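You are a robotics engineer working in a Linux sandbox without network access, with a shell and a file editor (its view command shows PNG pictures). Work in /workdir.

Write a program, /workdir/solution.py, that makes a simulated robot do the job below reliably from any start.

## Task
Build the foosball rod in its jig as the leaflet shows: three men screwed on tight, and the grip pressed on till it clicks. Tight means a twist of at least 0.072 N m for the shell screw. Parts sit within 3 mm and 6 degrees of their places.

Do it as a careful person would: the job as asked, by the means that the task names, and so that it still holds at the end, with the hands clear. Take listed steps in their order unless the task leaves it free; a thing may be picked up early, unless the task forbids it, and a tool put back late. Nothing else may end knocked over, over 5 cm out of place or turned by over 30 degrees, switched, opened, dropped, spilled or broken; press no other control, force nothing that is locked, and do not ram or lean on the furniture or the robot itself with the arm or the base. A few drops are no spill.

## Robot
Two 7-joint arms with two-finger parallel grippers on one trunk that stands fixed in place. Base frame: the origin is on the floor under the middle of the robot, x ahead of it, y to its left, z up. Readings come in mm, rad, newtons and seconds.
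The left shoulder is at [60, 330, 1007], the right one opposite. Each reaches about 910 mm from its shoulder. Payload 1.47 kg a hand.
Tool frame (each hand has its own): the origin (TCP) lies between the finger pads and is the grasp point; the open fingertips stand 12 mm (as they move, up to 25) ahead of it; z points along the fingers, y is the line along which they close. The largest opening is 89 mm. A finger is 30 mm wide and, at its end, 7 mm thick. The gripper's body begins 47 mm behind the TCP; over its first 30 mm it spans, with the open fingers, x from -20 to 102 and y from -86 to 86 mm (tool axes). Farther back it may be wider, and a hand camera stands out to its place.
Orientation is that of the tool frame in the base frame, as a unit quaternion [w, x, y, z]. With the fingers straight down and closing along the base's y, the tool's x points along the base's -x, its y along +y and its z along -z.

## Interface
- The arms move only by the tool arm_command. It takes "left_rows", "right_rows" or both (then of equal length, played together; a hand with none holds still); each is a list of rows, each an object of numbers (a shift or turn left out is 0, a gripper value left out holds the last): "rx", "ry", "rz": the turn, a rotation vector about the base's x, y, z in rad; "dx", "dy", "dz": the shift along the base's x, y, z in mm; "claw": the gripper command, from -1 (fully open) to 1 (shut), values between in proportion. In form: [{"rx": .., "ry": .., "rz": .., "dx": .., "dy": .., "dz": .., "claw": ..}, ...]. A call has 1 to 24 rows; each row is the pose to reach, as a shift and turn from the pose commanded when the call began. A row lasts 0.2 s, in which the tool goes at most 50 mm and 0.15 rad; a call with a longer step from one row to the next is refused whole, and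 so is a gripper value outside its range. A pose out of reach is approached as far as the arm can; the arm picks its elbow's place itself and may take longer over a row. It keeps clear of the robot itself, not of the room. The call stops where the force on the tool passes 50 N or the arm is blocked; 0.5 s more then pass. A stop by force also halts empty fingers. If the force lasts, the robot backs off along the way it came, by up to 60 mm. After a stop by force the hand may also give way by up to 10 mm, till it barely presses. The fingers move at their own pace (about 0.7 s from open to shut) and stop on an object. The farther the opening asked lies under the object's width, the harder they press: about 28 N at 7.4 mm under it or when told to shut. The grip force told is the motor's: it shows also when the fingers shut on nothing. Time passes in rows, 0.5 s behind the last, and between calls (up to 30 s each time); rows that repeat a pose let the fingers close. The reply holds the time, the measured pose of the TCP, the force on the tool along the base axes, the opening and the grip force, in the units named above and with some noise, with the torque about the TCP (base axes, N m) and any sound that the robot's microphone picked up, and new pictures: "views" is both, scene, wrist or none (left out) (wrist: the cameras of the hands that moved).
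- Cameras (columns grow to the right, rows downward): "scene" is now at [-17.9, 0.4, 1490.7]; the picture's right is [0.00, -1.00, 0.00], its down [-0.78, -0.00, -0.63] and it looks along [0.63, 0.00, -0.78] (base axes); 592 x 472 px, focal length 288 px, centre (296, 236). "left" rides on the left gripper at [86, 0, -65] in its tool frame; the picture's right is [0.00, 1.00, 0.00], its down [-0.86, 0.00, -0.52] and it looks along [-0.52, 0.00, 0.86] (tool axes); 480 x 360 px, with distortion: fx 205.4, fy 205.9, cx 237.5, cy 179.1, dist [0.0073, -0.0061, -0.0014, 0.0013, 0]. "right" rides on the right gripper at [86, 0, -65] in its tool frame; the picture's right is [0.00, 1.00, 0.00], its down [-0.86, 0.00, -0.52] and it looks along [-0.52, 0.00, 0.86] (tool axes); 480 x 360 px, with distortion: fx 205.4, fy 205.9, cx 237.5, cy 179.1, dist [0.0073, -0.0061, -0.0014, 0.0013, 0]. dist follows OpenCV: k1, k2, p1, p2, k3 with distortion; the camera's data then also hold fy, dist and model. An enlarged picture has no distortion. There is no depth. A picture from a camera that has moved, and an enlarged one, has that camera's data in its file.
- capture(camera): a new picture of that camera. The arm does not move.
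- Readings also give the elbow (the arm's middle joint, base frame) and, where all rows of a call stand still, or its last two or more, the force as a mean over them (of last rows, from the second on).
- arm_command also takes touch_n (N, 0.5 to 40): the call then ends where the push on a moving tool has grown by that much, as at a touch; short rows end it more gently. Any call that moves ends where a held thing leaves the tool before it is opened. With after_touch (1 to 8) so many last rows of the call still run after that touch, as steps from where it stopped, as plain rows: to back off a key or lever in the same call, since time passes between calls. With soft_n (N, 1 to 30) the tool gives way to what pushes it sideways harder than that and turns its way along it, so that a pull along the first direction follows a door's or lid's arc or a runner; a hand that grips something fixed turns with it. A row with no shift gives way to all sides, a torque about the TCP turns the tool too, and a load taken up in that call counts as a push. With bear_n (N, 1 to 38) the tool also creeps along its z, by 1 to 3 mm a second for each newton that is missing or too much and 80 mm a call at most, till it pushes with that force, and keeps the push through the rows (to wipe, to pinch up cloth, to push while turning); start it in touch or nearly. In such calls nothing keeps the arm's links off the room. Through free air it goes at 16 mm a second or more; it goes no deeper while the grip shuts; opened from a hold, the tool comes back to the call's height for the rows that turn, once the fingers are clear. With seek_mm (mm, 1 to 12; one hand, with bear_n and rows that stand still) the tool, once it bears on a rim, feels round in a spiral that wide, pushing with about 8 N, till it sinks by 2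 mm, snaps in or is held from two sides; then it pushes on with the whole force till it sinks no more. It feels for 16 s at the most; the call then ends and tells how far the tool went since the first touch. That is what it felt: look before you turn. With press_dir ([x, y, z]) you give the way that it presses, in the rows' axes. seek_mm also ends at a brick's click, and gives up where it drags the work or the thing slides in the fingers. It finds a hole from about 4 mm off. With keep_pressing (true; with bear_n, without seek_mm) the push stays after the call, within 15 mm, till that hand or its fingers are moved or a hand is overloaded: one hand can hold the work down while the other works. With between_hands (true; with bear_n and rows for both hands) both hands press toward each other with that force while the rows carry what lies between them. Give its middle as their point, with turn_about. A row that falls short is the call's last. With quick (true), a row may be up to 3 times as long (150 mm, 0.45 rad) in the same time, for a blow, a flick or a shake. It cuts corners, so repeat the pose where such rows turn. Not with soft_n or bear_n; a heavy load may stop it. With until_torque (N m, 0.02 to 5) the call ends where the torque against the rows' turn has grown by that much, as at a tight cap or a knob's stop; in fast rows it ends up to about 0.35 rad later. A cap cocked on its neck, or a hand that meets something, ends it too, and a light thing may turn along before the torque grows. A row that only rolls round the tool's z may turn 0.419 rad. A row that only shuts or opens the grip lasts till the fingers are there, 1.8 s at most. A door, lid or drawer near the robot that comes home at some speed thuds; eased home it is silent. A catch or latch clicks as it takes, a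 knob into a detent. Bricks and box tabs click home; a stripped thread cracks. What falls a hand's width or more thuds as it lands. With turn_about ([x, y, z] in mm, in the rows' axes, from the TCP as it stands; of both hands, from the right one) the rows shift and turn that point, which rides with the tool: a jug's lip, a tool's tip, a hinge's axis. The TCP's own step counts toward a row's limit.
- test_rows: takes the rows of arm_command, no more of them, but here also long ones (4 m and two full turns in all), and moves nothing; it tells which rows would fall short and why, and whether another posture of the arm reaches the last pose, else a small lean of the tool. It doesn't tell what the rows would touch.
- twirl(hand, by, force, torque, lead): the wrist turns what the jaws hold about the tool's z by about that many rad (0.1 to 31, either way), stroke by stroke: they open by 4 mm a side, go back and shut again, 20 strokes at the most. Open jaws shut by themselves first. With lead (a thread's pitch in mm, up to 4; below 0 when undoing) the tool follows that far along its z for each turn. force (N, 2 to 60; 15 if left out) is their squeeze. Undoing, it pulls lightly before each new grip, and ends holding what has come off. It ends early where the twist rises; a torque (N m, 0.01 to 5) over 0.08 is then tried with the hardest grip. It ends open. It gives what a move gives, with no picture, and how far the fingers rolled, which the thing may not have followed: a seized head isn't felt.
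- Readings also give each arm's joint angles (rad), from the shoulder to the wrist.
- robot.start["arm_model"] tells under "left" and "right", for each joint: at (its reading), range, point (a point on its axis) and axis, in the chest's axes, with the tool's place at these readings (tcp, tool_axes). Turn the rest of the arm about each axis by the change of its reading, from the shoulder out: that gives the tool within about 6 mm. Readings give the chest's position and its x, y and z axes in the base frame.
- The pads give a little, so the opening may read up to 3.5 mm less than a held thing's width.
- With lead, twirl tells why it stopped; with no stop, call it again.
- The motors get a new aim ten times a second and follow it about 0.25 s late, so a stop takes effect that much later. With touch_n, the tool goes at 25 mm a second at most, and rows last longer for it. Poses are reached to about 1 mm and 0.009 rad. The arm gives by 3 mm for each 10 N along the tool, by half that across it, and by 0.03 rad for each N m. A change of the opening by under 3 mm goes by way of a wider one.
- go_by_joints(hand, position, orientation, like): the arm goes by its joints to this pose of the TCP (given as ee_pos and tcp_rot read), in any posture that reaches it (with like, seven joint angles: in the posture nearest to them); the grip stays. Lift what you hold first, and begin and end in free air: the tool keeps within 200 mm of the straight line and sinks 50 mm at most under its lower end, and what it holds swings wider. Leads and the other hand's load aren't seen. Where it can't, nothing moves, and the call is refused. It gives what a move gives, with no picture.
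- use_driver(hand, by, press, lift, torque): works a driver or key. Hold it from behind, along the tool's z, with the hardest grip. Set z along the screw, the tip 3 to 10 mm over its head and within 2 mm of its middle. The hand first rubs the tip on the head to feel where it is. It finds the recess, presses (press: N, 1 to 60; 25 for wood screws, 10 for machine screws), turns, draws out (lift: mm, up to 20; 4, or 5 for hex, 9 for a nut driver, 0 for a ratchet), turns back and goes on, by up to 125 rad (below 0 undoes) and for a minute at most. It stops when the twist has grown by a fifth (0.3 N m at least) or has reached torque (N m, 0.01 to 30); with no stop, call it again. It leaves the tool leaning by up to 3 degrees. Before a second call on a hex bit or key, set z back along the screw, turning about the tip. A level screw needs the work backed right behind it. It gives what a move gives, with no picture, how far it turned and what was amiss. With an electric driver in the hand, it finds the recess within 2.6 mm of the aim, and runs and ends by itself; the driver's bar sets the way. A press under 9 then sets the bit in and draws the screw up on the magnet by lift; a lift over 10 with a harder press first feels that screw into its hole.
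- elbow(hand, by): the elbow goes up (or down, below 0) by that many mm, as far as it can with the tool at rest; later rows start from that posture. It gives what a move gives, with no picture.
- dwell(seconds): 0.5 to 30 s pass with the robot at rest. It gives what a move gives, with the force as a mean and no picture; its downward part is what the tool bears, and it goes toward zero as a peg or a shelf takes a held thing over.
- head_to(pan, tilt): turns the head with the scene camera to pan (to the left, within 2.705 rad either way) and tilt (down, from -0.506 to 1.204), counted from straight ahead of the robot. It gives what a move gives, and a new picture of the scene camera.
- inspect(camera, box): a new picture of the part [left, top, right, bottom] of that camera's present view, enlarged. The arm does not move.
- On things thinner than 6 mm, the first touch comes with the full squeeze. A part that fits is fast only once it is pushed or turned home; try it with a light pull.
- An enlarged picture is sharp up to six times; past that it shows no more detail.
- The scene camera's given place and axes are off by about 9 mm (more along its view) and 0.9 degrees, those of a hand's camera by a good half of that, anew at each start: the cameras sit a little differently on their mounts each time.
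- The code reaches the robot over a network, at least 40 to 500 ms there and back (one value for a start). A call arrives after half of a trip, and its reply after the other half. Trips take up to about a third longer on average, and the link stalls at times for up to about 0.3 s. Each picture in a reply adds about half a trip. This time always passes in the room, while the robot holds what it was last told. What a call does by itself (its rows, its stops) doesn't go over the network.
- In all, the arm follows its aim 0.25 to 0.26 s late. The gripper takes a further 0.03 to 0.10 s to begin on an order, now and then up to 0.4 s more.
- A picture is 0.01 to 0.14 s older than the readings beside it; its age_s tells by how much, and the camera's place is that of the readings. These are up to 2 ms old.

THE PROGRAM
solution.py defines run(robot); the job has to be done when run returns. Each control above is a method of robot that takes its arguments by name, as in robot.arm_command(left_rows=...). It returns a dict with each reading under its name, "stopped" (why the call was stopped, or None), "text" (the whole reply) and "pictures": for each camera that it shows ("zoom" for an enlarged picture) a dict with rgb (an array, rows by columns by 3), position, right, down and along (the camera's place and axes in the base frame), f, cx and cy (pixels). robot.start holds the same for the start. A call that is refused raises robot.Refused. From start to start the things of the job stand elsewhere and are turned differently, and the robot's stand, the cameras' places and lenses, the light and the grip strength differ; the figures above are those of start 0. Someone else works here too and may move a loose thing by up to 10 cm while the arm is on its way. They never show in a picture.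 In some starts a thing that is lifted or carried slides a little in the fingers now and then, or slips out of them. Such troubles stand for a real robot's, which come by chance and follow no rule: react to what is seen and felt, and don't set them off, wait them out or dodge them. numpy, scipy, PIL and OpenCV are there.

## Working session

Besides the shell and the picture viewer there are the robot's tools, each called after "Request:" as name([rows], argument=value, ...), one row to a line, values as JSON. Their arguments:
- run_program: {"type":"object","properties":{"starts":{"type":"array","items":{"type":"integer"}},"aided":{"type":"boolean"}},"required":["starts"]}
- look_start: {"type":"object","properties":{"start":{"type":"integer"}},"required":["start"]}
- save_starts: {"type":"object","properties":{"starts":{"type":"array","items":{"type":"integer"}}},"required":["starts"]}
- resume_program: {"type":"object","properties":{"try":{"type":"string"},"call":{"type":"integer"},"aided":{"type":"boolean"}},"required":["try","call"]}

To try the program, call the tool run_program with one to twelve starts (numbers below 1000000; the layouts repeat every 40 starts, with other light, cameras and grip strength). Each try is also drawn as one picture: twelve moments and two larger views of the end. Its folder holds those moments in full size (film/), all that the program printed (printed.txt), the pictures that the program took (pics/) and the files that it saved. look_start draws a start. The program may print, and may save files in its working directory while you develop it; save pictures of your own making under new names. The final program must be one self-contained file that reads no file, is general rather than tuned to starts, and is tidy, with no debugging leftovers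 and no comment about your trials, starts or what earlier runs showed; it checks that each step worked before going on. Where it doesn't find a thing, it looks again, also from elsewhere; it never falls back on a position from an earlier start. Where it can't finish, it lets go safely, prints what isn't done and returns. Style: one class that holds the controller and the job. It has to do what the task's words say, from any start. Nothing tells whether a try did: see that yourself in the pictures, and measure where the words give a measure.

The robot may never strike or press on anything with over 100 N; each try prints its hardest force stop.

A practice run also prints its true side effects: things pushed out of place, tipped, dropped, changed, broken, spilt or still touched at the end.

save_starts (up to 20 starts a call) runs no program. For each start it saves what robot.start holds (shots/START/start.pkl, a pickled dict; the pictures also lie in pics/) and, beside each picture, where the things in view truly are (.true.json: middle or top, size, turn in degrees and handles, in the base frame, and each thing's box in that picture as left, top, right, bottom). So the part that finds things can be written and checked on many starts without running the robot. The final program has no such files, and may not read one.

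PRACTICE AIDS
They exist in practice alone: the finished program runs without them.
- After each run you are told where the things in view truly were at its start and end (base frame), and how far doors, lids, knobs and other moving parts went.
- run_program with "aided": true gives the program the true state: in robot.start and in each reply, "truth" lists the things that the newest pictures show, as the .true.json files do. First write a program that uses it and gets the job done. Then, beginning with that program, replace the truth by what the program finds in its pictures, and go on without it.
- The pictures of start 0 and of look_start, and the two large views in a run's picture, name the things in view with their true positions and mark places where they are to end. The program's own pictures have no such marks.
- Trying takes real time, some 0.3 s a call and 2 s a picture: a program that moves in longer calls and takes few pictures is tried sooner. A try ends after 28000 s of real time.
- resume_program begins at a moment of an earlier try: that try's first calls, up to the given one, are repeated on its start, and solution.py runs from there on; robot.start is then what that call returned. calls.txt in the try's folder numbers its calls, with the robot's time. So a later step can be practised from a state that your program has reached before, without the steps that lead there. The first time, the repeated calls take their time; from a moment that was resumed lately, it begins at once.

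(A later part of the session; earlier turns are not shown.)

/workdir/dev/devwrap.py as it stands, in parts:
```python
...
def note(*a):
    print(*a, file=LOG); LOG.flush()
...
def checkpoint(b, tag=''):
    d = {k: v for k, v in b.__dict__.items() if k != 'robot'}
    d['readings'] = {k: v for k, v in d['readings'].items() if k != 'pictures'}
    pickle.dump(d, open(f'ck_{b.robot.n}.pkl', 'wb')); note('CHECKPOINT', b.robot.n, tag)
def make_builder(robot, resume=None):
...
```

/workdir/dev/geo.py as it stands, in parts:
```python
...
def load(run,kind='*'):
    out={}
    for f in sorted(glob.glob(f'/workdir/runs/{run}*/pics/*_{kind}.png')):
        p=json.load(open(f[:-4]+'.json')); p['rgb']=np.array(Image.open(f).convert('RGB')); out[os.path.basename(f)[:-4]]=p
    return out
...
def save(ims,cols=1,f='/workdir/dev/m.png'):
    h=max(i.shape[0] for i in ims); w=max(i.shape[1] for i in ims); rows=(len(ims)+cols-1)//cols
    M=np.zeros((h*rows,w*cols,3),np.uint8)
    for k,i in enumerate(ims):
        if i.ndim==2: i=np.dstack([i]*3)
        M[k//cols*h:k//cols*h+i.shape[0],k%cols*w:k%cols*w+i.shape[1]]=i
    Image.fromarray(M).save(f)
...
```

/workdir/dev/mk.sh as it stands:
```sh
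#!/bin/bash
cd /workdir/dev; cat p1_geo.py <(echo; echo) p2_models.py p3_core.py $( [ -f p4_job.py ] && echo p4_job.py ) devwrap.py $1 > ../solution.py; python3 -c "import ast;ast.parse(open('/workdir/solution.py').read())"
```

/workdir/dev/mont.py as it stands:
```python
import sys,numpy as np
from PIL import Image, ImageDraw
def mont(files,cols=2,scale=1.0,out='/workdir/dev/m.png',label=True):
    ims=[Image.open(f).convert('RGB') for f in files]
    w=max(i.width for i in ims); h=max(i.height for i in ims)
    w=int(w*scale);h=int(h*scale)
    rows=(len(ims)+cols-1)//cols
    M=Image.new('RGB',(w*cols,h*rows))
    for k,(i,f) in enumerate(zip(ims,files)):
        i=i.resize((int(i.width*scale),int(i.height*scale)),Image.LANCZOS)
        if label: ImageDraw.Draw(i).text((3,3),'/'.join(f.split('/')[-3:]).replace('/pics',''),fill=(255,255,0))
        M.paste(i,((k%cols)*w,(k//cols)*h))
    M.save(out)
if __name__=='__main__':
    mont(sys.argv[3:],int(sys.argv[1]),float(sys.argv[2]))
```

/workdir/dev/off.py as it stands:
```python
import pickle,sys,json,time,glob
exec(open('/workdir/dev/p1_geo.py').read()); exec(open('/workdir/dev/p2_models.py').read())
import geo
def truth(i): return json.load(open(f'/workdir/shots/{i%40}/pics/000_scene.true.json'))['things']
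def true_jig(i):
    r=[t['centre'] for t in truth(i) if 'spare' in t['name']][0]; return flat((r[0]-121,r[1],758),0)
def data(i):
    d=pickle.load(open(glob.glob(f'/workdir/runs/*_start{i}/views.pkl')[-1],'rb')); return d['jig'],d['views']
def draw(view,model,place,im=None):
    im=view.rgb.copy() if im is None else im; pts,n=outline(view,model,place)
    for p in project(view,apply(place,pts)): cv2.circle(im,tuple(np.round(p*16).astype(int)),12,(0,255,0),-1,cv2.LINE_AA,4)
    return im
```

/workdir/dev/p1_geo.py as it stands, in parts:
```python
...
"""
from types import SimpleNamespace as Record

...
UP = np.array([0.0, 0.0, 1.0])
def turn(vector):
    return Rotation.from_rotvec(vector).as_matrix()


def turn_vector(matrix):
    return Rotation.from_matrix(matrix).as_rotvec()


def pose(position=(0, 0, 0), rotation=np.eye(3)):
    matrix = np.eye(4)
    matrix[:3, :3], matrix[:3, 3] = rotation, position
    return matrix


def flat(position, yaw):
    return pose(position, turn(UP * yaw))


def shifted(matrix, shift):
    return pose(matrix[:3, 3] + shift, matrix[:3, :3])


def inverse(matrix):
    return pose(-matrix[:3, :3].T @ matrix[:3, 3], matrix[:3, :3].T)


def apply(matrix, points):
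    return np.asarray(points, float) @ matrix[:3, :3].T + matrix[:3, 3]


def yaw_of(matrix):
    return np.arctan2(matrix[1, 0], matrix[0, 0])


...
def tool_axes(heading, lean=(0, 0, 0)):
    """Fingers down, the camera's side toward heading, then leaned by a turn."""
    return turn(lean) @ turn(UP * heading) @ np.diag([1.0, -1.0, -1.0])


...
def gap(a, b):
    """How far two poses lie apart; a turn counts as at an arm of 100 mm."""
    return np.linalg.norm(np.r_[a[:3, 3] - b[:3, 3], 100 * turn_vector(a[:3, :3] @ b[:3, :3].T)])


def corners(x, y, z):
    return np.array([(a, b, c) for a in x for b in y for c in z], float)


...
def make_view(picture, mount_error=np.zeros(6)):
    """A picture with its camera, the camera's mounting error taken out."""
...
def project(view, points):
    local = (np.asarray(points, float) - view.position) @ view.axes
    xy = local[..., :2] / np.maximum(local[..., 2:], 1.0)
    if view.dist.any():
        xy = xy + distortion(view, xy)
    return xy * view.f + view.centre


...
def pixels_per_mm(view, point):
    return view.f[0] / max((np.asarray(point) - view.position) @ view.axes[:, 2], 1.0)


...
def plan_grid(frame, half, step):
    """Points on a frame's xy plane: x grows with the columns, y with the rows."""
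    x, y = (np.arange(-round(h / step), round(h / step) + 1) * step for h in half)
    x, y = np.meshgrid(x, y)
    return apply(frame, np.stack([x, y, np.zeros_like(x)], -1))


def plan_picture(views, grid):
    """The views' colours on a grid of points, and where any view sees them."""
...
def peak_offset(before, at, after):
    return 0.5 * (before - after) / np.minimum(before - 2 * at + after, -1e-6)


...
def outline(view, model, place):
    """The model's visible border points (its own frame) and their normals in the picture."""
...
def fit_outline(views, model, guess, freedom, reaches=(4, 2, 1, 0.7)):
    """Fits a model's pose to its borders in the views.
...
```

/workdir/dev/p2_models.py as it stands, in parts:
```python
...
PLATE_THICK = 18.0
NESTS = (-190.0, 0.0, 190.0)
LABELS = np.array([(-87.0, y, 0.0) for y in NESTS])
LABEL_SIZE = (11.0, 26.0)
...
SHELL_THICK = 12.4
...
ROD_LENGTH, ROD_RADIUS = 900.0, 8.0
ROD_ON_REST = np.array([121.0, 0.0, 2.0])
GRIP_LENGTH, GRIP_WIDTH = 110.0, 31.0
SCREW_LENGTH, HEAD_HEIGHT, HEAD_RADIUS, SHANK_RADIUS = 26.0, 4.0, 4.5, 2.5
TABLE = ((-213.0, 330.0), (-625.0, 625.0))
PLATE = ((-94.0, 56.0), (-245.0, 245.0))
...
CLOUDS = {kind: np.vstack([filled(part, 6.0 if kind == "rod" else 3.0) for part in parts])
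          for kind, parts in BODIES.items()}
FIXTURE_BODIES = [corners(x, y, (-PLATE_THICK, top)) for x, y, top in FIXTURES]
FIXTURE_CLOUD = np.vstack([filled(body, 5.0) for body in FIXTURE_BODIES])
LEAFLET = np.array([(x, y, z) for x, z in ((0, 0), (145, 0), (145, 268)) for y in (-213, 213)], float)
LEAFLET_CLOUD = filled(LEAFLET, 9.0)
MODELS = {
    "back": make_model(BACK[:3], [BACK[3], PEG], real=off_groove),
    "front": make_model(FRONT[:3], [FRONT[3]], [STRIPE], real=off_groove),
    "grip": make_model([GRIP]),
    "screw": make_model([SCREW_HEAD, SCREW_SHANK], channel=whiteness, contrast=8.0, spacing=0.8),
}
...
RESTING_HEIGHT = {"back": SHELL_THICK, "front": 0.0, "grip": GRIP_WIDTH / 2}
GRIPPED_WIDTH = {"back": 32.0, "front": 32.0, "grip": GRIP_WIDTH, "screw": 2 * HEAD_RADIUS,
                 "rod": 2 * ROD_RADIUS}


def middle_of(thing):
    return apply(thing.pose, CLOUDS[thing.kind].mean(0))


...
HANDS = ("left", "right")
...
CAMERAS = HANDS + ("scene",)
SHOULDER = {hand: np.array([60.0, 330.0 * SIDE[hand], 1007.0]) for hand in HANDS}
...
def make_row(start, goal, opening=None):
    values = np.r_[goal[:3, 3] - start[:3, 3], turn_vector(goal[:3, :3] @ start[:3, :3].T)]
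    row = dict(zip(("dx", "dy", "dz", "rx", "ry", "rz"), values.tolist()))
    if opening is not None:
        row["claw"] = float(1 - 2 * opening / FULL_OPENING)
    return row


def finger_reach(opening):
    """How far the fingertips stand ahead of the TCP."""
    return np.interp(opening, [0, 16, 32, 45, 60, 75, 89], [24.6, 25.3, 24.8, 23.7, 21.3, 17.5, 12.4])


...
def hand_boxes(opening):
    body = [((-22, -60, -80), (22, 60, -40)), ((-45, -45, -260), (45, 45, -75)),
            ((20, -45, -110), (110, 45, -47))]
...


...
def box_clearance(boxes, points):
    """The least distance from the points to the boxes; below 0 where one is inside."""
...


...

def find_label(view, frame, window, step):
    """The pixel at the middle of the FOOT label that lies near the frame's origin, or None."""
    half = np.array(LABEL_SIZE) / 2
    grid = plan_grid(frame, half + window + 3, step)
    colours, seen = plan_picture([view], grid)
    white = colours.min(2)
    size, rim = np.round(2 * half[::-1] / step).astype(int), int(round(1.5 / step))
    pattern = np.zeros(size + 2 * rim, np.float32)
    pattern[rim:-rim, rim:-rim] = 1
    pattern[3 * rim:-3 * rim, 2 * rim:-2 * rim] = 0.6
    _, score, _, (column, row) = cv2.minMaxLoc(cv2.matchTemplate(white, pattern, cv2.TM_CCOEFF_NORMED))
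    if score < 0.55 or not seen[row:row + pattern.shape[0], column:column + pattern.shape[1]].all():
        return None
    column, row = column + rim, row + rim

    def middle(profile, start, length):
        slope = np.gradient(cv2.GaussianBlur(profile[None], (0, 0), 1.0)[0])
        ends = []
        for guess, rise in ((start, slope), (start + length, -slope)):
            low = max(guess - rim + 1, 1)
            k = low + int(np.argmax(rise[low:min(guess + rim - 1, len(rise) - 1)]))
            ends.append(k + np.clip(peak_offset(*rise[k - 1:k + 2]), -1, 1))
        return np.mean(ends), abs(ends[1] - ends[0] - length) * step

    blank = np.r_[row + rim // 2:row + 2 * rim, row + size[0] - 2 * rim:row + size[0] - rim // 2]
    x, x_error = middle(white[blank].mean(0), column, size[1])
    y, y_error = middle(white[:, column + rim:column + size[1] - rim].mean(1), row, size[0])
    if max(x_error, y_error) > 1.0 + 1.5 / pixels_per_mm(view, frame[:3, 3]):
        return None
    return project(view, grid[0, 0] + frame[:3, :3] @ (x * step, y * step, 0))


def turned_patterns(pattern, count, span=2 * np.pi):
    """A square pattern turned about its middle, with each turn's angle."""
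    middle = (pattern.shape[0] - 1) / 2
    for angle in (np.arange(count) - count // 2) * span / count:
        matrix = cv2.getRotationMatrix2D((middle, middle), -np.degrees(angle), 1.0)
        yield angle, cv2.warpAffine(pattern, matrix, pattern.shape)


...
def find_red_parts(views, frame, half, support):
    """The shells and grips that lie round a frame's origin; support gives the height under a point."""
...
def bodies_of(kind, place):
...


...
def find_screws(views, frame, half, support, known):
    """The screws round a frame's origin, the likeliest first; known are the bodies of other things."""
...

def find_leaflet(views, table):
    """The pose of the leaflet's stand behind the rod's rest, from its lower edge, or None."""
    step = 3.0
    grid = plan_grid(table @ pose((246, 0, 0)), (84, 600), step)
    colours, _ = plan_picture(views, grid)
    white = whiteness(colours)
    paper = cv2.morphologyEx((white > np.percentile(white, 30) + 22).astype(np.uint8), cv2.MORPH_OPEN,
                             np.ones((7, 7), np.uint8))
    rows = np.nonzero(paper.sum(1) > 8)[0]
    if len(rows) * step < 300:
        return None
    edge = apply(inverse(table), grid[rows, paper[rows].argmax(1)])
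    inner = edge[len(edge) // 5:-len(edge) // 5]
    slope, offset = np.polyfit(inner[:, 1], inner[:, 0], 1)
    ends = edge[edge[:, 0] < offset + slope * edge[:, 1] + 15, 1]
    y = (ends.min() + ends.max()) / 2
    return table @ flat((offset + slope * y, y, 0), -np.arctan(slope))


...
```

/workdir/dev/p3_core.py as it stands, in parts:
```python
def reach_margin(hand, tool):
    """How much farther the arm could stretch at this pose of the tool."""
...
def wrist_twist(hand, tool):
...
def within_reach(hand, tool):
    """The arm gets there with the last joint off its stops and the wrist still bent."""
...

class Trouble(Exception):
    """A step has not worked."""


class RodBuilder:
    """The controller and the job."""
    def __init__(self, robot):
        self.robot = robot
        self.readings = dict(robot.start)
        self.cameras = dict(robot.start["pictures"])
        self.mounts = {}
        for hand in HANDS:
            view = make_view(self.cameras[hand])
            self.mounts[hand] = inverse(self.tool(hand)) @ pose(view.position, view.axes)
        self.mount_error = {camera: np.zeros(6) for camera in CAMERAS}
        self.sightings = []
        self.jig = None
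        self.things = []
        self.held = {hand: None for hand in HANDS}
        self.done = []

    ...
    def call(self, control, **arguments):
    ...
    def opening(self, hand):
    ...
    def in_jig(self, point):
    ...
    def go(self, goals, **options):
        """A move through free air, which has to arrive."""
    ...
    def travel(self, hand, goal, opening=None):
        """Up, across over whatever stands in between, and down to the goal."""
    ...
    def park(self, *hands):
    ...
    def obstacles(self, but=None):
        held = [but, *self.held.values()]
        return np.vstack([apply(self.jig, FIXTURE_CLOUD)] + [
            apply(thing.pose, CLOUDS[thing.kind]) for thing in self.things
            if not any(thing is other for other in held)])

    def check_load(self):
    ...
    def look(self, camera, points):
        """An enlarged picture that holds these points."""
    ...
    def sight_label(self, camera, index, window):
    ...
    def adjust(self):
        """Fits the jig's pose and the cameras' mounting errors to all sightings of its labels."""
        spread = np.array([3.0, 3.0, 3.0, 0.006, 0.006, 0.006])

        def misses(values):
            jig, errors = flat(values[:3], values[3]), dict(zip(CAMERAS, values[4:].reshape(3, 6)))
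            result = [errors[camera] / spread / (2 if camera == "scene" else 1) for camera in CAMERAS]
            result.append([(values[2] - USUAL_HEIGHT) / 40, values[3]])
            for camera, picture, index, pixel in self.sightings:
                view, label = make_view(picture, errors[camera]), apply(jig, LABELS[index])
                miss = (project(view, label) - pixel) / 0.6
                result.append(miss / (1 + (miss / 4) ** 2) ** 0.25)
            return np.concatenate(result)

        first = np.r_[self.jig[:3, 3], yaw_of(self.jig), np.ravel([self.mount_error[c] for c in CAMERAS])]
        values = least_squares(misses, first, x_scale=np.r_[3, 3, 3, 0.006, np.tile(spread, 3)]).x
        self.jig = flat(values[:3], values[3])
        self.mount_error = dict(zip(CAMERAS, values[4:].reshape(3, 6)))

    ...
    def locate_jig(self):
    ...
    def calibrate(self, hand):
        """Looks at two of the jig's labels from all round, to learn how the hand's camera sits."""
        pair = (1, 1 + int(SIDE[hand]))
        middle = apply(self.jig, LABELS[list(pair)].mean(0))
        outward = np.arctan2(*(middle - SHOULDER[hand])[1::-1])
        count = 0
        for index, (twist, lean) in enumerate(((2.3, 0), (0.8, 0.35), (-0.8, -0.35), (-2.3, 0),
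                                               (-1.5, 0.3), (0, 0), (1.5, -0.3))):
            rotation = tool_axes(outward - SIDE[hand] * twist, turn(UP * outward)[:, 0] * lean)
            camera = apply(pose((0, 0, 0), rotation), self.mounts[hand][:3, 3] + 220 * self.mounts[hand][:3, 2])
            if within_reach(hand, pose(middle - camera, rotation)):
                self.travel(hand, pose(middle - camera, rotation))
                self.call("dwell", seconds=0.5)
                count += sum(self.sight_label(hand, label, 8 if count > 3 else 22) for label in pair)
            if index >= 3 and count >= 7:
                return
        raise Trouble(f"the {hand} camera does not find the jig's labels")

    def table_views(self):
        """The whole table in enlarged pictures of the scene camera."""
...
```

View /workdir/dev/m.png

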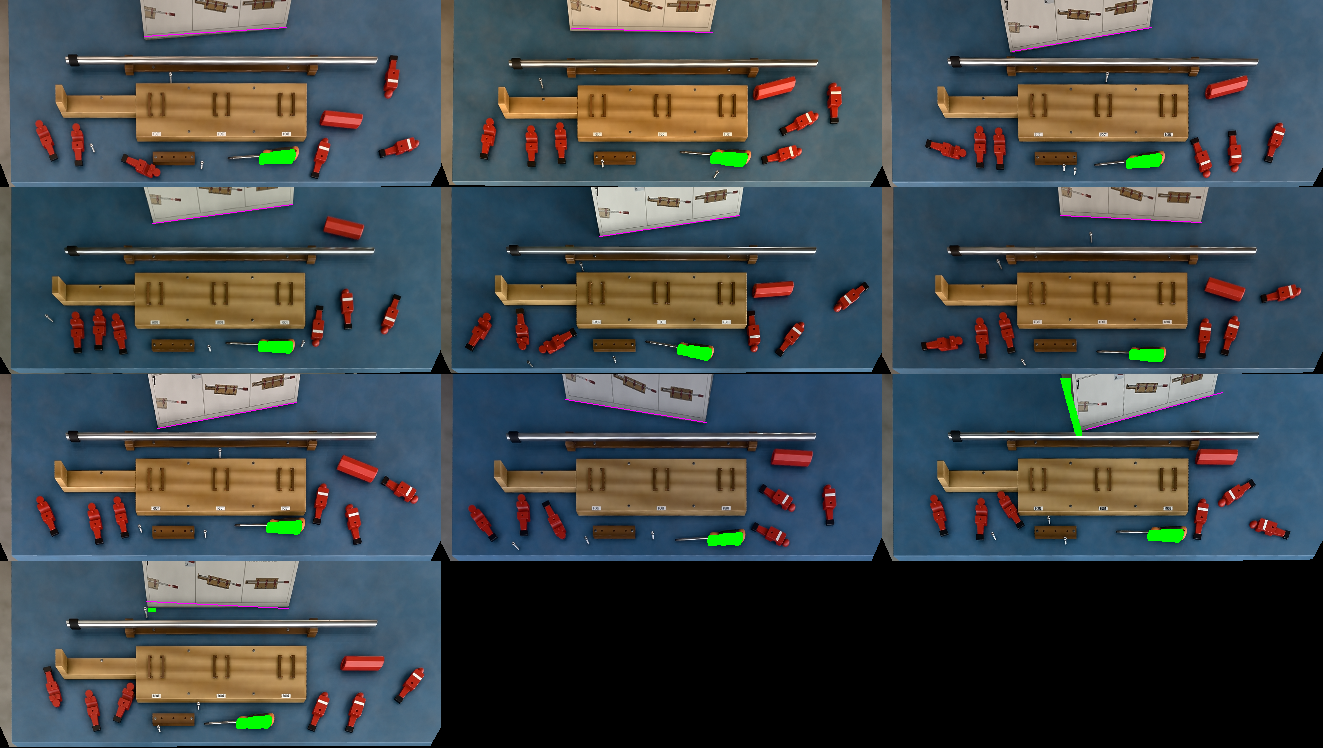

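```bash
cd /workdir/dev; python3 - <<'E'
p=open('p2_models.py').read()
a=p.index('def find_leaflet'); 
p=p[:a]+'''def off_table(views, grid, size):
    """Where a patch of at least this many cells lacks the table's tint."""
    colours, seen = plan_picture(views, grid)
    tint = np.log((colours[..., 2] + 8) / (colours[..., 0] + 8))
    odd = seen & (tint < 0.4 * np.percentile(tint[seen], 70))
    return cv2.morphologyEx(odd.astype(np.uint8), cv2.MORPH_OPEN, np.ones((size, size), np.uint8)) > 0


def find_leaflet(views, table):
    """The pose of the leaflet's stand behind the rod's rest, from its lower edge, or None."""
    grid = plan_grid(table @ pose((246, 0, 0)), (84, 450), 3.0)
    paper = off_table(views, grid, 7)
    rows = max(np.split(np.arange(len(paper)), np.nonzero(paper.sum(1) < 8)[0]), key=len)[1:]
    if len(rows) < 100:
        return None
    edge = apply(inverse(table), grid[rows, paper[rows].argmax(1)])
    inner = edge[len(edge) // 5:-len(edge) // 5]
    slope, offset = np.polyfit(inner[:, 1], inner[:, 0], 1)
    along = edge[edge[:, 0] < offset + slope * edge[:, 1] + 12, 1]
    half = LEAFLET[:, 1].max() / np.hypot(1, slope)
    y = along.max() - half if slope > 0 else along.min() + half
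    return table @ flat((offset + slope * y, y, 0), -np.arctan(slope))


def find_clutter(views, table, known):
    """Points of whatever else lies on the table, such as the screwdriver."""
    height = 32.0
    grid = plan_grid(table @ pose((*np.mean(TABLE, 1), height / 2)), np.ptp(TABLE, axis=1) / 2 - 12, 3.0)
    margin = corners((-5, 5), (-5, 5), [0])
    grown = [(body[:, None] + margin).reshape(-1, 3) for body in known]
    points = grid[off_table([Record(**{**vars(view), "hidden": grown}) for view in views], grid, 4)]
    return np.vstack([points + UP * z for z in (-height / 4, height / 8, height / 2)])
'''
p=p.replace('''GRIPPED_WIDTH = {"back": 32.0, "front": 32.0, "grip": GRIP_WIDTH, "screw": 2 * HEAD_RADIUS,
                 "rod": 2 * ROD_RADIUS}
''','')
open('p2_models.py','w').write(p)
p=open('p3_core.py').read()
p=p.replace('''        return np.vstack([apply(self.jig, FIXTURE_CLOUD)] + [''','''        return np.vstack([apply(self.jig, FIXTURE_CLOUD), self.clutter] + [''')
p=p.replace('''        self.things = []
''','''        self.things = []
        self.clutter = np.zeros((0, 3))
''')
p=p.replace("8 if count > 3 else 22","(35, 22, 22, 12)[count] if count < 4 else 8")
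p=p.replace('''                count += sum(self.sight_label(hand, label, (35, 22, 22, 12)[count] if count < 4 else 8) for label in pair)
''','''                for label in pair:
                    count += self.sight_label(hand, label, np.interp(count, (0, 1, 4), (35, 22, 8)))
''')
p=p.replace('''class Trouble(Exception):''','''def grasp_options(thing, square):
    """Ways to grip a resting thing: cost, tool pose and the width between the fingers.

    Square ones hold a shell as it has to be held to go into the jig.
    """
    yaw, floor = yaw_of(thing.pose), apply(thing.pose, CLOUDS[thing.kind])[:, 2].min()
    headings, rolls, pitches = (yaw, yaw + np.pi), (0, 0.1, -0.1), np.linspace(-0.6, 0.6, 9)
    if thing.kind == "screw":
        spots, rolls, depth, least, lift = [(0, (24, 0, 0), 2 * HEAD_RADIUS)], [0], 6.0, 4.0, 1.0
        headings = np.arange(24) * np.pi / 12
    elif thing.kind == "grip":
        spots = [(abs(x) / 40, (x, 0, 0), GRIP_WIDTH) for x in ((-15,) if square else (0, -15, 15, -30, 30))]
        rolls, depth, least, lift = np.linspace(-0.48, 0.48, 9), 12.0, 3.5, 1.5
    else:
        top, depth, least, lift = SHELL_THICK * (thing.kind == "front"), 12.0, 1.0, 1.5
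        spots = [(abs(x + 5) / 40, (x, 0, top), 32.0) for x in (-5, -15, 5, -25)]
        spots += [(2.0, (32.4, 0, top), 22.0), (2.0, (-50, 0, top), 19.0)]
        if square:
            headings, rolls, pitches = [yaw], [0], (0, 0.12, -0.12)
            spots = [(0, (-26, 0, top), 32.0)]
            if thing.kind == "back":
                spots, lift = [(abs(x + 2) / 40, (x, 0, top), 32.0) for x in (-2, -14)], 4.8
    for (cost, point, width), heading, pitch, roll in product(spots, headings, pitches, rolls):
        rotation = tool_axes(heading) @ turn((0, pitch, 0)) @ turn((roll, 0, 0))
        tool = pose(apply(thing.pose, point) - rotation[:, 2] * (finger_reach(width) - depth), rotation)
        tips = corners((-15, 15), np.array([-1, 1]) * (width / 2 + 11), [finger_reach(width)])
        back = max(floor + lift - apply(tool, tips)[:, 2].min(), 0) / -rotation[2, 2]
        if depth - back >= least:
            yield cost + 3 * abs(pitch) + 5 * abs(roll), tool @ pose((0, 0, -back)), width


class Trouble(Exception):''')
open('p3_core.py','w').write(p)
p=open('p1_geo.py').read()
p=p.replace("from types import","from itertools import product\nfrom types import")
open('p1_geo.py','w').write(p)
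E
python3 s4.py > /dev/null
cat > p4_job.py <<'E'

    def support(self, point):
        """The height of the plate or the table under a point."""
        x, y, _ = self.in_jig(point)
        on_plate = PLATE[0][0] < x < PLATE[0][1] and PLATE[1][0] < y < PLATE[1][1]
        return self.jig[2, 3] - (0 if on_plate else PLATE_THICK)

    def survey(self):
        """Finds all that lies loose on the table."""
        self.park(*HANDS)
        views = self.table_views()
        table = shifted(self.jig, -UP * PLATE_THICK)
        middle, half = table @ pose((*np.mean(TABLE, 1), 0)), np.ptp(TABLE, axis=1) / 2
        things = [thing for thing in self.things if thing.done]
        if not any(thing.kind == "rod" for thing in things):
            things.append(Record(kind="rod", pose=self.jig @ flat(ROD_ON_REST, np.pi / 2), done=False))
        things += [thing for thing in find_red_parts(views, middle, half, self.support)
                   if all(np.linalg.norm(middle_of(thing) - middle_of(other)) > 20 for other in things)]
        leaflet = find_leaflet(views, table)
        known = [body for thing in things for body in bodies_of(thing.kind, thing.pose)]
        known += [] if leaflet is None else [apply(leaflet, LEAFLET)]
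        labels = [apply(self.jig, label + corners((-7, 7), (-15, 15), [0])) for label in LABELS]
        screws = find_screws(views, middle, half, self.support, known + labels)
        known += [apply(self.jig, body) for body in FIXTURE_BODIES]
        known += [body for screw in screws for body in bodies_of("screw", screw.pose)]
        self.things, self.clutter = things + screws, find_clutter(views, table, known)
        if leaflet is not None:
            self.clutter = np.vstack([self.clutter, apply(leaflet, LEAFLET_CLOUD)])

    def loose(self, kind):
        return [thing for thing in self.things if thing.kind == kind and not thing.done]

    def refit(self, hand, kind, guess, freedom, margin):
        """The pose of a thing that the hand's camera sees near a guess, and how much of it was seen."""
        points = (apply(guess, CLOUDS[kind][::7])[:, None] + corners(*[(-margin, margin)] * 2, [0])).reshape(-1, 3)
        view = self.look(hand, points)
        reaches = [reach for reach in (8, 4, 2, 1, 0.7) if reach <= margin]
        place, share = fit_outline([view], MODELS[kind], guess, freedom, reaches)
        debug_fit(view, kind, guess, place, share, self)
        return place, share

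    # ---------------------------------------------------------------- planning

    def clearance(self, tool, opening, obstacles):
        near = obstacles[np.linalg.norm(obstacles - tool[:3, 3], axis=1) < 260]
        boxes, points = hand_boxes(opening), apply(inverse(tool), near)
        inside = np.all((points > boxes[:, 0].min(0) - 10) & (points < boxes[:, 1].max(0) + 10), 1)
        return box_clearance(boxes, points[inside])

    def plan(self, thing, goals, square=False, hands=HANDS):
        """The best grasp that lifts a thing from where it rests and sets it at one of the goals."""
        obstacles, options = self.obstacles(but=thing), []
        for cost, tool, width in grasp_options(thing, square):
            for hand in hands:
                if within_reach(hand, tool):
                    for extra, goal in goals:
                        end = goal @ inverse(thing.pose) @ tool
                        if within_reach(hand, end):
                            strain = sum(0.15 * abs(wrist_twist(hand, at)) + max(25 - reach_margin(hand, at), 0) / 25
                                         for at in (tool, end))
                            options.append((cost + extra + strain, hand, tool, width, goal, end))
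        best = None
        for cost, hand, tool, width, goal, end in sorted(options, key=lambda option: option[0]):
            if best and cost >= best.cost:
                break
            for play in (14.0, 7.0):
                room = self.clearance(tool, width + play, obstacles)
                total = cost + max(6 - room, 0) / 3 + (14 - play) / 10
                if room > 0.5 and not (best and total >= best.cost) and (
                        square or self.clearance(end, width + 7, obstacles) > 0.5):
                    best = Record(cost=total, hand=hand, thing=thing, in_hand=inverse(tool) @ thing.pose,
                                  width=width, opening=width + play, goal=goal)
        return best

    # ------------------------------------------------------------- handling

    def set_opening(self, opening, *hands):
        self.call("arm_command", **{hand + "_rows": [make_row(pose(), pose(), opening)] for hand in hands})

    def nudge(self, hand, shift, step=5.0, **options):
        """A straight shift from the pose last commanded, without a turn."""
        count = min(int(np.linalg.norm(shift) / step) + 1, 24)
        rows = [make_row(pose(), pose(np.multiply(shift, (i + 1) / count))) for i in range(count)]
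        return self.call("arm_command", **{hand + "_rows": rows}, **options)["stopped"]

    def settle(self, hand, goal, tolerance, point=(0, 0, 25), axes=(1, 1, 0.5)):
        """Corrects the pose until a point of the tool is where it should be."""
        for attempt in range(10):
            tool = self.tool(hand)
            error = apply(goal, point) - apply(tool, point)
            twist = turn_vector(goal[:3, :3] @ tool[:3, :3].T)
            askew = np.abs(twist).max() > 0.007 + 0.001 * attempt
            if np.linalg.norm(error * axes) < tolerance * (1 + attempt / 10) and not askew:
                return
            rotation = turn(0.6 * twist * askew)
            shift = 0.7 * error - (rotation - np.eye(3)) @ tool[:3, :3] @ point
            self.call("arm_command", **{hand + "_rows": [make_row(pose(), pose(shift, rotation))] * 2})

    def pick(self, plan):
        hand, thing = plan.hand, plan.thing
        self.travel(hand, shifted(thing.pose @ inverse(plan.in_hand), UP * 50), plan.opening)
        freedom = (0.3, 6, 6, 0.001, 0.001, 0.001) if thing.kind == "screw" else (6, 6, 0.3, 0.003, 0.003, 0.1)
        place, share = self.refit(hand, thing.kind, thing.pose, freedom, 12)
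        if share < 0.6:
            raise Trouble(f"the {thing.kind} is not where it was")
        thing.pose = place
        tool = place @ inverse(plan.in_hand)
        self.go({hand: shifted(tool, UP * 18)}, step=20)
        self.settle(hand, shifted(tool, UP * 18), 1.0)
        self.nudge(hand, tool[:3, 3] + UP * 2 - self.tool(hand)[:3, 3], touch_n=4)
        if gap(self.tool(hand), tool) > 5:
            raise Trouble(f"the fingers landed on something at the {thing.kind}")
        self.settle(hand, tool, 0.6, axes=(0.7, 0.7, 1))
        self.set_opening(0, hand)
        if not -3.5 < self.opening(hand) - plan.width < 3:
            raise Trouble(f"the fingers did not get the {thing.kind}")
        thing.in_hand = inverse(self.tool(hand)) @ thing.pose
        thing.in_hand = pose(thing.in_hand[:3, 3] * (1, 0, 1), plan.in_hand[:3, :3])
        thing.gripped_width, self.held[hand] = self.opening(hand), thing
        self.nudge(hand, UP * 25, step=10)
        self.check_load()

    def held_pose(self, hand):
        return self.tool(hand) @ self.held[hand].in_hand

    def carry(self, hand, place):
        self.travel(hand, place @ inverse(self.held[hand].in_hand))

    def look_in_hand(self, hand):
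        thing = self.held[hand]
        freedom = (3, 0.3, 2, 0.005, 0.1, 0.005)
        place, share = self.refit(hand, thing.kind, self.held_pose(hand), freedom, 8)
        if share < 0.6:
            raise Trouble(f"the {thing.kind} has shifted in the fingers")
        thing.in_hand = inverse(self.tool(hand)) @ place

    def let_go(self, hand, play=7.0):
        thing = self.held[hand]
        thing.pose, self.held[hand] = self.held_pose(hand), None
        self.set_opening(thing.gripped_width + 1 + play, hand)
        self.nudge(hand, UP * 45, step=10)

    def put_down(self, hand, place):
        thing = self.held[hand]
        self.carry(hand, shifted(place, UP * 10))
        self.nudge(hand, -UP * 13, step=3, touch_n=2.5)
        self.let_go(hand)
        thing.pose = place

    # ----------------------------------------------------------------- shells

    def home(self, nest):
        return self.jig @ pose((0, nest, SHELL_THICK))

    def fetch_shell(self, kind, nest):
        """Takes up a shell so that it can go to a nest, by way of the plate if need be."""
        goals = [(0, self.home(nest))]
        plans = [self.plan(shell, goals, square=True) for shell in self.loose(kind)]
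        if not any(plans):
            spots = []
            for x, y, way in product((-58,), (-95, 95), (-1, 1)):
                spot = self.jig @ flat((x, y + 17 * way, RESTING_HEIGHT[kind]), way * np.pi / 2)
                onward = self.plan(Record(kind=kind, pose=spot), goals, square=True)
                spots += [(onward.cost, spot)] if onward else []
            plans = [self.plan(shell, spots) for shell in self.loose(kind)]
            if not any(plans):
                raise Trouble(f"no {kind} shell can be taken up")
            plan = min(filter(None, plans), key=lambda plan: plan.cost)
            self.pick(plan)
            self.put_down(plan.hand, plan.goal)
            plans = [self.plan(plan.thing, goals, square=True)]
        plan = min(filter(None, plans), key=lambda plan: plan.cost)
        self.pick(plan)
        return plan.hand

    def seat_shell(self, kind, nest):
        hand, home = self.fetch_shell(kind, nest), self.home(nest)
        shell = self.held[hand]
        rim = 3.5 if kind == "back" else 8.0
        aside = self.jig[:3, 1] * 65 * np.sign(SHOULDER[hand][1] - home[1, 3]) * (abs(nest) < 1) - self.jig[:3, 1] * 65 * np.sign(nest)
        self.carry(hand, shifted(home, UP * 28 + aside))
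        self.look_in_hand(hand)
        goal = home @ inverse(shell.in_hand)
        self.go({hand: shifted(goal, UP * 28)})
        self.go({hand: shifted(goal, UP * (rim + 2))}, step=10)
        point = shell.in_hand[:3, 3]
        self.settle(hand, shifted(goal, UP * (rim + 1.5)), 0.35, point)
        note('above', self.in_jig(self.held_pose(hand)[:3, 3]))
        self.nudge(hand, -UP * (rim + 3.5), step=1.5, touch_n=2.5)
        note('down', self.in_jig(self.held_pose(hand)[:3, 3]))
        self.look_in_hand(hand)
        note('seen', self.in_jig(self.held_pose(hand)[:3, 3]))
        self.let_go(hand)
        place, share = self.refit(hand, kind, home, (2, 2, 2, 0.1, 0.1, 0.05), 8)
        shell.pose, shell.done = home, True
E
cat >> devwrap.py <<'E'
def debug_fit(view, kind, guess, place, share, b):
    im = view.rgb.copy(); pts, n = outline(view, MODELS[kind], place)
    for p in project(view, apply(place, pts)): cv2.circle(im, tuple(np.round(p*16).astype(int)), 10, (0,255,0), -1, cv2.LINE_AA, 4)
    cv2.imwrite(f'fit_{b.robot.n:04d}.png', im[..., ::-1])
    pickle.dump((view, kind, guess, place, b.jig), open(f'fit_{b.robot.n:04d}.pkl', 'wb'))
    d = inverse(guess) @ place
    note(f'FIT {kind} share {share:.2f} moved', d[:3,3], turn_vector(d[:3,:3])*1000, 'in jig', b.in_jig(place[:3,3]))
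E
cat > x2.py <<'E'
def run(robot):
    b = make_builder(robot)
    try:
        b.park(*HANDS)
        b.locate_jig()
        for h in HANDS:
            b.calibrate(h); note(b.jig[:3,3], yaw_of(b.jig), b.mount_error[h]*[1,1,1,1000,1000,1000])
        b.survey()
        for t in b.things: note(t.kind, b.in_jig(t.pose[:3,3]))
        checkpoint(b,'surveyed')
        for nest in NESTS:
            b.seat_shell('back', nest); checkpoint(b,'back')
        b.park(*HANDS); b.table_views()
    except Exception:
        print(traceback.format_exc())
E
./mk.sh x2.py
```

```text
(no output)
```

Request:
run_program(starts=[2])

```text
start 2: the program ran to its end; ended at 49 s after 35 calls; force stops 0; side effects: none; picture: runs/009_start2/film.png
truly, at the start (base frame, mm): foosball man back shell middle [520.0, 176.0, 749.0], turned -88.0 degrees; foosball man front shell middle [498.0, -425.0, 746.0], turned 111.0 degrees; foosball man back shell middle [525.0, 234.0, 749.0], turned -90.0 degrees; foosball man front shell middle [517.0, -523.0, 746.0], turned 95.0 degrees; foosball man back shell middle [520.0, 333.0, 749.0], turned 165.0 degrees; foosball man front shell middle [544.0, -645.0, 746.0], turned -108.0 degrees; spare foosball rod middle [764.0, -130.0, 760.0], turned -180.0 degrees; shell screw middle [452.0, -46.0, 753.0], turned -68.0 degrees; shell screw middle [462.0, -14.0, 753.0], turned 54.0 degrees; shell screw middle [727.0, -141.0, 753.0], turned 114.0 degrees; rod grip middle [696.0, -493.0, 756.0], turned -6.0 degrees; cross screwdriver middle [482.0, -206.0, 755.0], turned 94.0 degrees
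truly, at the end (base frame, mm): foosball man back shell middle [520.0, 176.0, 749.0], turned -88.0 degrees; foosball man front shell middle [498.0, -425.0, 746.0], turned 111.0 degrees; foosball man back shell middle [525.0, 234.0, 749.0], turned -90.0 degrees; foosball man front shell middle [517.0, -523.0, 746.0], turned 95.0 degrees; foosball man back shell middle [520.0, 333.0, 749.0], turned 165.0 degrees; foosball man front shell middle [544.0, -645.0, 746.0], turned -108.0 degrees; spare foosball rod middle [764.0, -130.0, 760.0], turned -180.0 degrees; shell screw middle [452.0, -46.0, 753.0], turned -68.0 degrees; shell screw middle [462.0, -14.0, 753.0], turned 54.0 degrees; shell screw middle [727.0, -141.0, 753.0], turned 114.0 degrees; rod grip middle [696.0, -493.0, 756.0], turned -6.0 degrees; cross screwdriver middle [482.0, -206.0, 755.0], turned 94.0 degrees; leaflet middle [940.0, -46.0, 873.0], turned -80.0 degrees
Traceback (most recent call last):
  File "solution.py", line 1236, in run
    b.calibrate(h); note(b.jig[:3,3], yaw_of(b.jig), b.mount_error[h]*[1,1,1,1000,1000,1000])
    ~~~~~~~~~~~^^^
  File "solution.py", line 976, in calibrate
    raise Trouble(f"the {hand} camera does not find the jig's labels")
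<run_path>.Trouble: the left camera does not find the jig's labels
```

```bash
cd /workdir; cut -c1-170 runs/009_start2/log.txt | tail -28; python3 dev/mont.py 5 0.55 $(ls runs/009_start2/pics/*zoom.png)
```

```text
   #8 t19   lx14 [541.4, -31.9, 866.4] F[0.7, 0.5, 1.0] T[0.0, -0.02, 0.01] w88.8 g0.1  
   #9 t20 dwell {'seconds': 0.5}   
   #10 t0 inspect {'camera': 'left', 'box': [83.0, 108.0, 206.0, 201.0]}   
   #11 t0 inspect {'camera': 'left', 'box': [267.0, 151.0, 378.0, 234.0]}   
   #12 t24   lx14 [547.6, -87.2, 853.4] F[0.5, -1.2, 0.5] T[0.01, -0.05, 0.0] w88.8 g0.0  
   #13 t25 dwell {'seconds': 0.5}   
   #14 t0 inspect {'camera': 'left', 'box': [168.0, 0.0, 375.0, 155.0]}   
   #15 t0 inspect {'camera': 'left', 'box': [192.0, 191.0, 272.0, 251.0]}   
   #16 t30   lx16 [618.1, 12.8, 853.7] F[-0.1, 0.1, 0.3] T[0.01, 0.02, 0.01] w88.8 g0.1  
   #17 t31 dwell {'seconds': 0.5}   
   #18 t0 inspect {'camera': 'left', 'box': [265.0, 139.0, 361.0, 211.0]}   
   #19 t0 inspect {'camera': 'left', 'box': [60.0, 124.0, 195.0, 226.0]}   
   #20 t35   lx14 [563.9, 0.9, 866.8] F[0.6, -0.9, -0.7] T[0.02, -0.02, 0.02] w88.8 g0.1  
   #21 t36 dwell {'seconds': 0.5}   
   #22 t0 inspect {'camera': 'left', 'box': [191.0, 209.0, 271.0, 269.0]}   
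   #23 t0 inspect {'camera': 'left', 'box': [160.0, 37.0, 287.0, 133.0]}   
   #24 t39   lx8 [562.8, -36.2, 870.5] F[-0.1, -0.2, 0.5] T[-0.03, 0.02, -0.05] w88.8 g0.0  
   #25 t40 dwell {'seconds': 0.5}   
   #26 t0 inspect {'camera': 'left', 'box': [229.0, 221.0, 316.0, 286.0]}   
   #27 t0 inspect {'camera': 'left', 'box': [108.0, 82.0, 225.0, 170.0]}   
   #28 t43   lx13 [588.6, -42.6, 866.6] F[0.4, -0.1, -0.2] T[0.04, 0.04, 0.01] w88.8 g0.1  
   #29 t44 dwell {'seconds': 0.5}   
   #30 t0 inspect {'camera': 'left', 'box': [278.0, 96.0, 388.0, 178.0]}   
   #31 t0 inspect {'camera': 'left', 'box': [149.0, 191.0, 229.0, 251.0]}   
   #32 t48   lx13 [575.6, -18.1, 870.2] F[-1.2, -0.7, -0.9] T[0.0, 0.01, 0.01] w88.8 g0.0  
   #33 t49 dwell {'seconds': 0.5}   
   #34 t0 inspect {'camera': 'left', 'box': [133.0, 22.0, 266.0, 122.0]}   
   #35 t0 inspect {'camera': 'left', 'box': [242.0, 191.0, 334.0, 260.0]}   
```

View /workdir/dev/m.png

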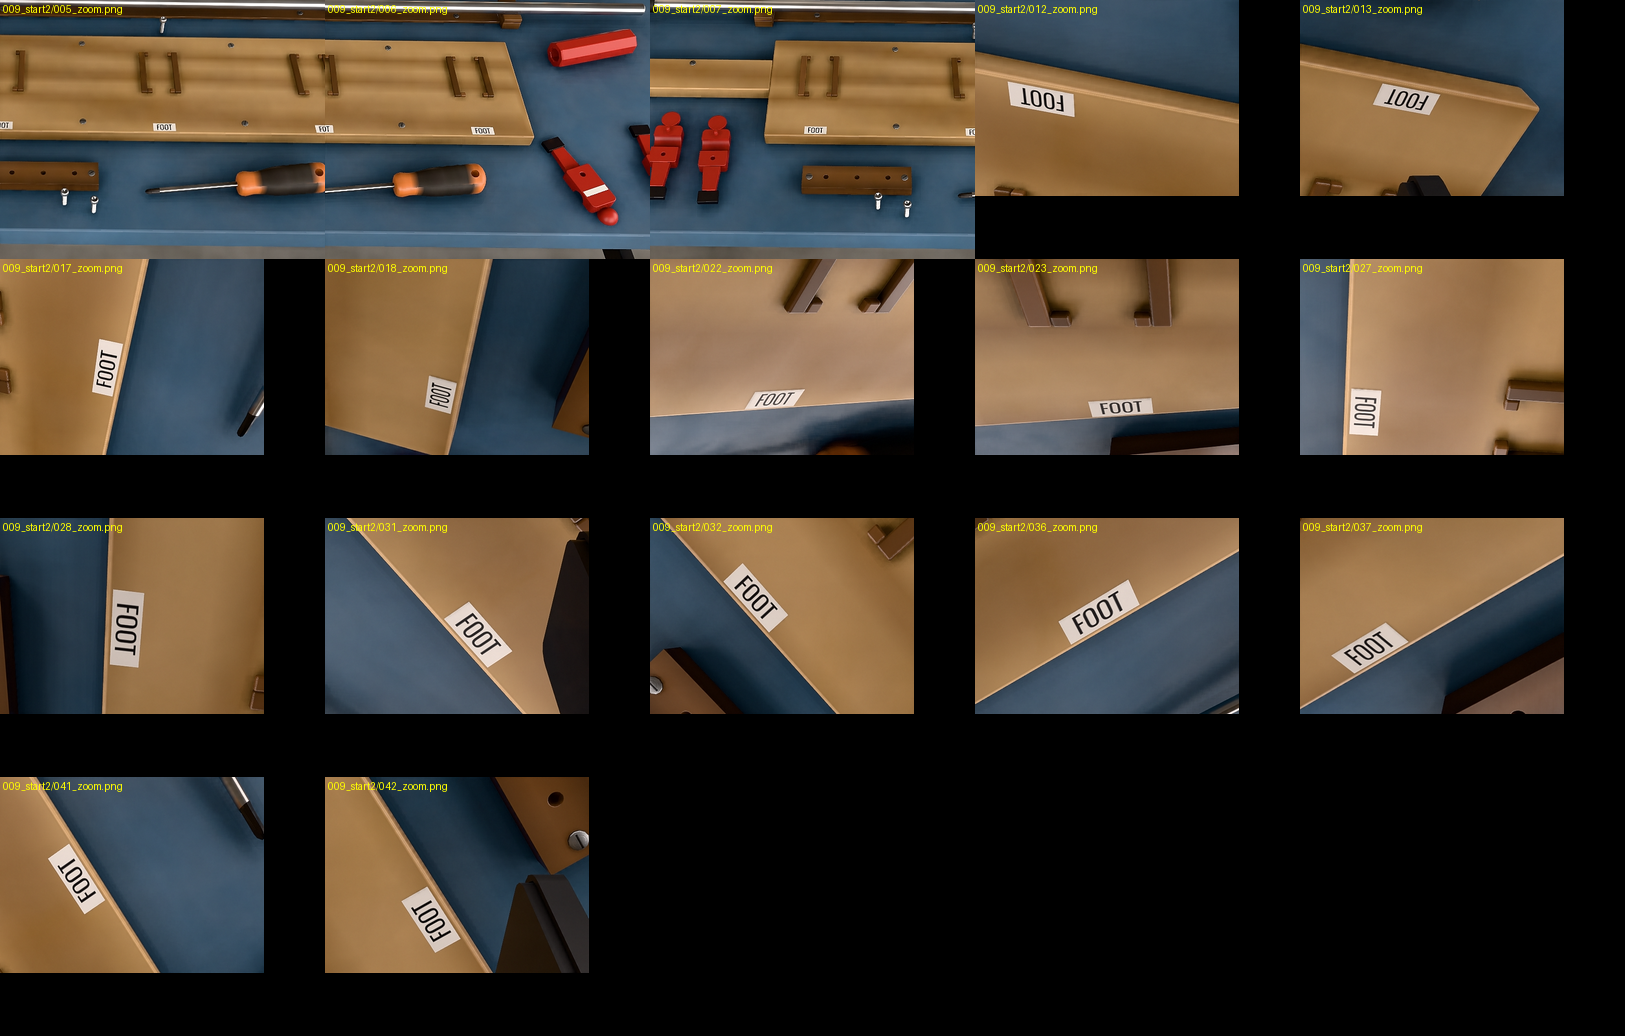

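```bash
cd /workdir/dev; python3 - <<'E'
p=open('p2_models.py').read()
a=p.index('def find_label'); b=p.index('def turned_patterns')
p=p[:a]+'''def find_label(view, frame, window, step):
    """The pixel at the middle of the FOOT label that lies near the frame's origin, or None."""
    half = np.array(LABEL_SIZE) / 2
    size, rim = np.round(2 * half[::-1] / step).astype(int), int(round(1.5 / step))
    pattern = np.zeros(size + 2 * rim, np.float32)
    pattern[rim:-rim, rim:-rim] = 1
    matches = []
    for height in np.arange(-(window // 8), window // 8 + 1) * 6:
        grid = plan_grid(shifted(frame, UP * height), half + window + 3, step)
        colours, seen = plan_picture([view], grid)
        white = cv2.morphologyEx(colours.min(2), cv2.MORPH_CLOSE, np.ones((rim * 3 // 4 * 2 + 1,) * 2, np.uint8))
        _, score, _, (column, row) = cv2.minMaxLoc(cv2.matchTemplate(white, pattern, cv2.TM_CCOEFF_NORMED))
        if seen[row:row + pattern.shape[0], column:column + pattern.shape[1]].all():
            matches.append((score, grid[0, 0], white, column + rim, row + rim))
    if not matches or max(match[0] for match in matches) < 0.65:
        return None
    _, origin, white, column, row = max(matches, key=lambda match: match[0])

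    def middle(profile, start, length):
        slope = np.gradient(cv2.GaussianBlur(profile[None], (0, 0), 1.0)[0])
        ends = []
        for guess, rise in ((start, slope), (start + length, -slope)):
            low = max(guess - rim + 1, 1)
            k = low + int(np.argmax(rise[low:min(guess + rim - 1, len(rise) - 1)]))
            ends.append(k + np.clip(peak_offset(*rise[k - 1:k + 2]), -1, 1))
        return np.mean(ends), abs(ends[1] - ends[0] - length) * step

    x, x_error = middle(white[row + rim // 2:row + size[0] - rim // 2].mean(0), column, size[1])
    y, y_error = middle(white[:, column + rim:column + size[1] - rim].mean(1), row, size[0])
    if max(x_error, y_error) > 1.0 + 1.5 / pixels_per_mm(view, frame[:3, 3]):
        return None
    return project(view, origin + frame[:3, :3] @ (x * step, y * step, 0))


'''+p[b:]
open('p2_models.py','w').write(p)
E
cat > s6.py <<'E'
exec(open('off.py').read()); exec(open('p3_core.py').read())
D=geo.load('009','zoom'); K=list(D)
b=RodBuilder.__new__(RodBuilder); b.mount_error={c:np.zeros(6) for c in CAMERAS}; b.sightings=[]; b.jig=flat((650,-121,760),0)
for n,k in enumerate(K):
    cam='scene' if n<3 else 'left'; idx=(1,0,2)[n] if n<3 else 1+(n-3)%2
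    w=45 if n<3 else np.interp(len(b.sightings)-3,(0,1,4),(35,22,8))
    v=make_view(D[k],b.mount_error[cam]); t=time.time()
    px=find_label(v,b.jig@pose(LABELS[idx]),w,0.4 if n<3 else .15); t=time.time()-t
    if px is not None: b.sightings.append((cam,D[k],idx,px)); b.adjust()
    print(k,px,'%.2f'%t,b.jig[:3,3],round(yaw_of(b.jig),4),b.mount_error['left']*[1,1,1,1e3,1e3,1e3])
for cam,p,i,px in b.sightings:
    v=make_view(p,b.mount_error[cam]); L=apply(b.jig,LABELS[i]); print((project(v,L)-px).round(2),end=' ')
E
python3 s6.py
```

```text
005_zoom [299.1  231.18] 0.23 [ 638.62 -111.15  760.  ] -0.0 [-0. -0. -0. -0. -0. -0.]
006_zoom [286.97 237.8 ] 0.18 [ 657.02 -116.4   738.51] -0.0139 [ 0.  0. -0.  0. -0. -0.]
007_zoom [300.96 236.73] 0.17 [ 653.76 -121.74  743.2 ] -0.0068 [ 0.  0. -0. -0.  0. -0.]
012_zoom [121.16 181.79] 0.85 [ 651.15 -147.54  750.32] -0.0164 [ 1.66  0.25  1.02 -0.29  1.79  0.03]
013_zoom [192.85 181.68] 0.21 [ 645.76 -139.83  759.39] 0.0089 [ 1.02  0.48  3.26 -0.97  1.17  4.63]
017_zoom [192.74 201.9 ] 0.16 [ 643.71 -130.29  761.13] 0.0107 [ 9.23  1.07  1.62 -2.1   7.32  3.14]
018_zoom [208.88 248.68] 0.06 [ 643.86 -130.29  761.31] 0.0066 [ 8.39  0.63  1.68 -7.48 11.11  6.01]
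022_zoom [225.93 257.03] 0.05 [ 643.62 -129.37  757.81] 0.0069 [ 9.4  -1.15  4.62 -7.23 10.97  5.29]
023_zoom [267.01 272.12] 0.04 [ 643.52 -129.45  757.95] 0.0062 [ 9.41 -1.11  4.5  -7.31 10.91  6.27]
027_zoom [117.75 280.61] 0.05 [ 643.26 -129.73  757.89] 0.0031 [ 9.58 -0.72  4.56 -5.26  9.91  9.42]
028_zoom [229.38 204.56] 0.09 [ 643.23 -129.74  757.94] 0.0027 [ 9.53 -0.63  4.54 -5.09 10.05  9.77]
031_zoom [278.59 213.46] 0.11 [ 643.26 -129.74  757.93] 0.0028 [ 9.49 -0.62  4.58 -4.97 10.17  9.85]
032_zoom [192.44 146.31] 0.05 [ 643.11 -129.87  758.  ] 0.0011 [ 9.67 -0.45  4.51 -4.53  9.27 10.99]
036_zoom None 0.04 [ 643.11 -129.87  758.  ] 0.0011 [ 9.67 -0.45  4.51 -4.53  9.27 10.99]
037_zoom None 0.05 [ 643.11 -129.87  758.  ] 0.0011 [ 9.67 -0.45  4.51 -4.53  9.27 10.99]
041_zoom [139.33 187.15] 0.05 [ 643.15 -129.84  757.9 ] 0.0013 [ 9.68 -0.46  4.55 -4.25  9.28 10.91]
042_zoom [192.69 261.2 ] 0.04 [ 643.12 -129.86  757.88] 0.001 [ 9.74 -0.47  4.57 -4.26  9.03 11.11]
[0.19 0.01] [ 0.15 -0.06] [-0.34  0.04] [0.36 0.22] [-0.28  0.4 ] [ 0.13 -0.26] [-0.05  0.96] [ 0.42 -0.65] [ 0.07 -0.54] [ 0.02 -0.29] [0.27 0.11] [-0.56 -0.01] [-0.41  0.48] [ 0.01 -0.42] [ 0.18 -0.09] 
```

```bash
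cd /workdir/dev; sed -i 's/spread = np.array(\[3.0, 3.0, 3.0, 0.006, 0.006, 0.006\])/spread = np.array([5.0, 5.0, 5.0, 0.008, 0.008, 0.008])/; s/spread \/ (2 if camera == "scene" else 1)/spread \/ (1.5 if camera == "scene" else 1)/' p3_core.py; cat >> s6.py <<'E'
ims=[]
for k,idx in (('036_zoom',1),('037_zoom',2),('031_zoom',1),('022_zoom',1)):
    v=make_view(D[k],b.mount_error['left']); c,s=plan_picture([v],plan_grid(b.jig@pose(LABELS[idx]),(16,24),.15)); ims+=[c.astype(np.uint8), cv2.morphologyEx(c.min(2), cv2.MORPH_CLOSE, np.ones((15,15), np.uint8)).astype(np.uint8)]
geo.save(ims,8)
E
python3 s6.py | tail -4
```

```text
037_zoom None 0.05 [ 642.89 -130.04  758.03] -0.001 [ 9.9  -0.45  4.51 -4.67  8.14 12.81]
041_zoom [139.32 187.14] 0.04 [ 642.95 -129.99  757.91] -0.0006 [ 9.89 -0.51  4.59 -4.58  8.24 12.5 ]
042_zoom [192.68 261.2 ] 0.04 [ 642.93 -130.01  757.9 ] -0.0008 [ 9.93 -0.52  4.59 -4.61  8.05 12.64]
[0.09 0.01] [ 0.12 -0.05] [-0.2   0.04] [0.27 0.19] [-0.21  0.45] [ 0.22 -0.16] [0.01 0.75] [ 0.5  -0.72] [ 0.11 -0.4 ] [ 0.05 -0.33] [0.32 0.13] [-0.59  0.19] [-0.4   0.44] [-0.34 -0.1 ] [ 0.   -0.57] [ 0.21 -0.02] 
```

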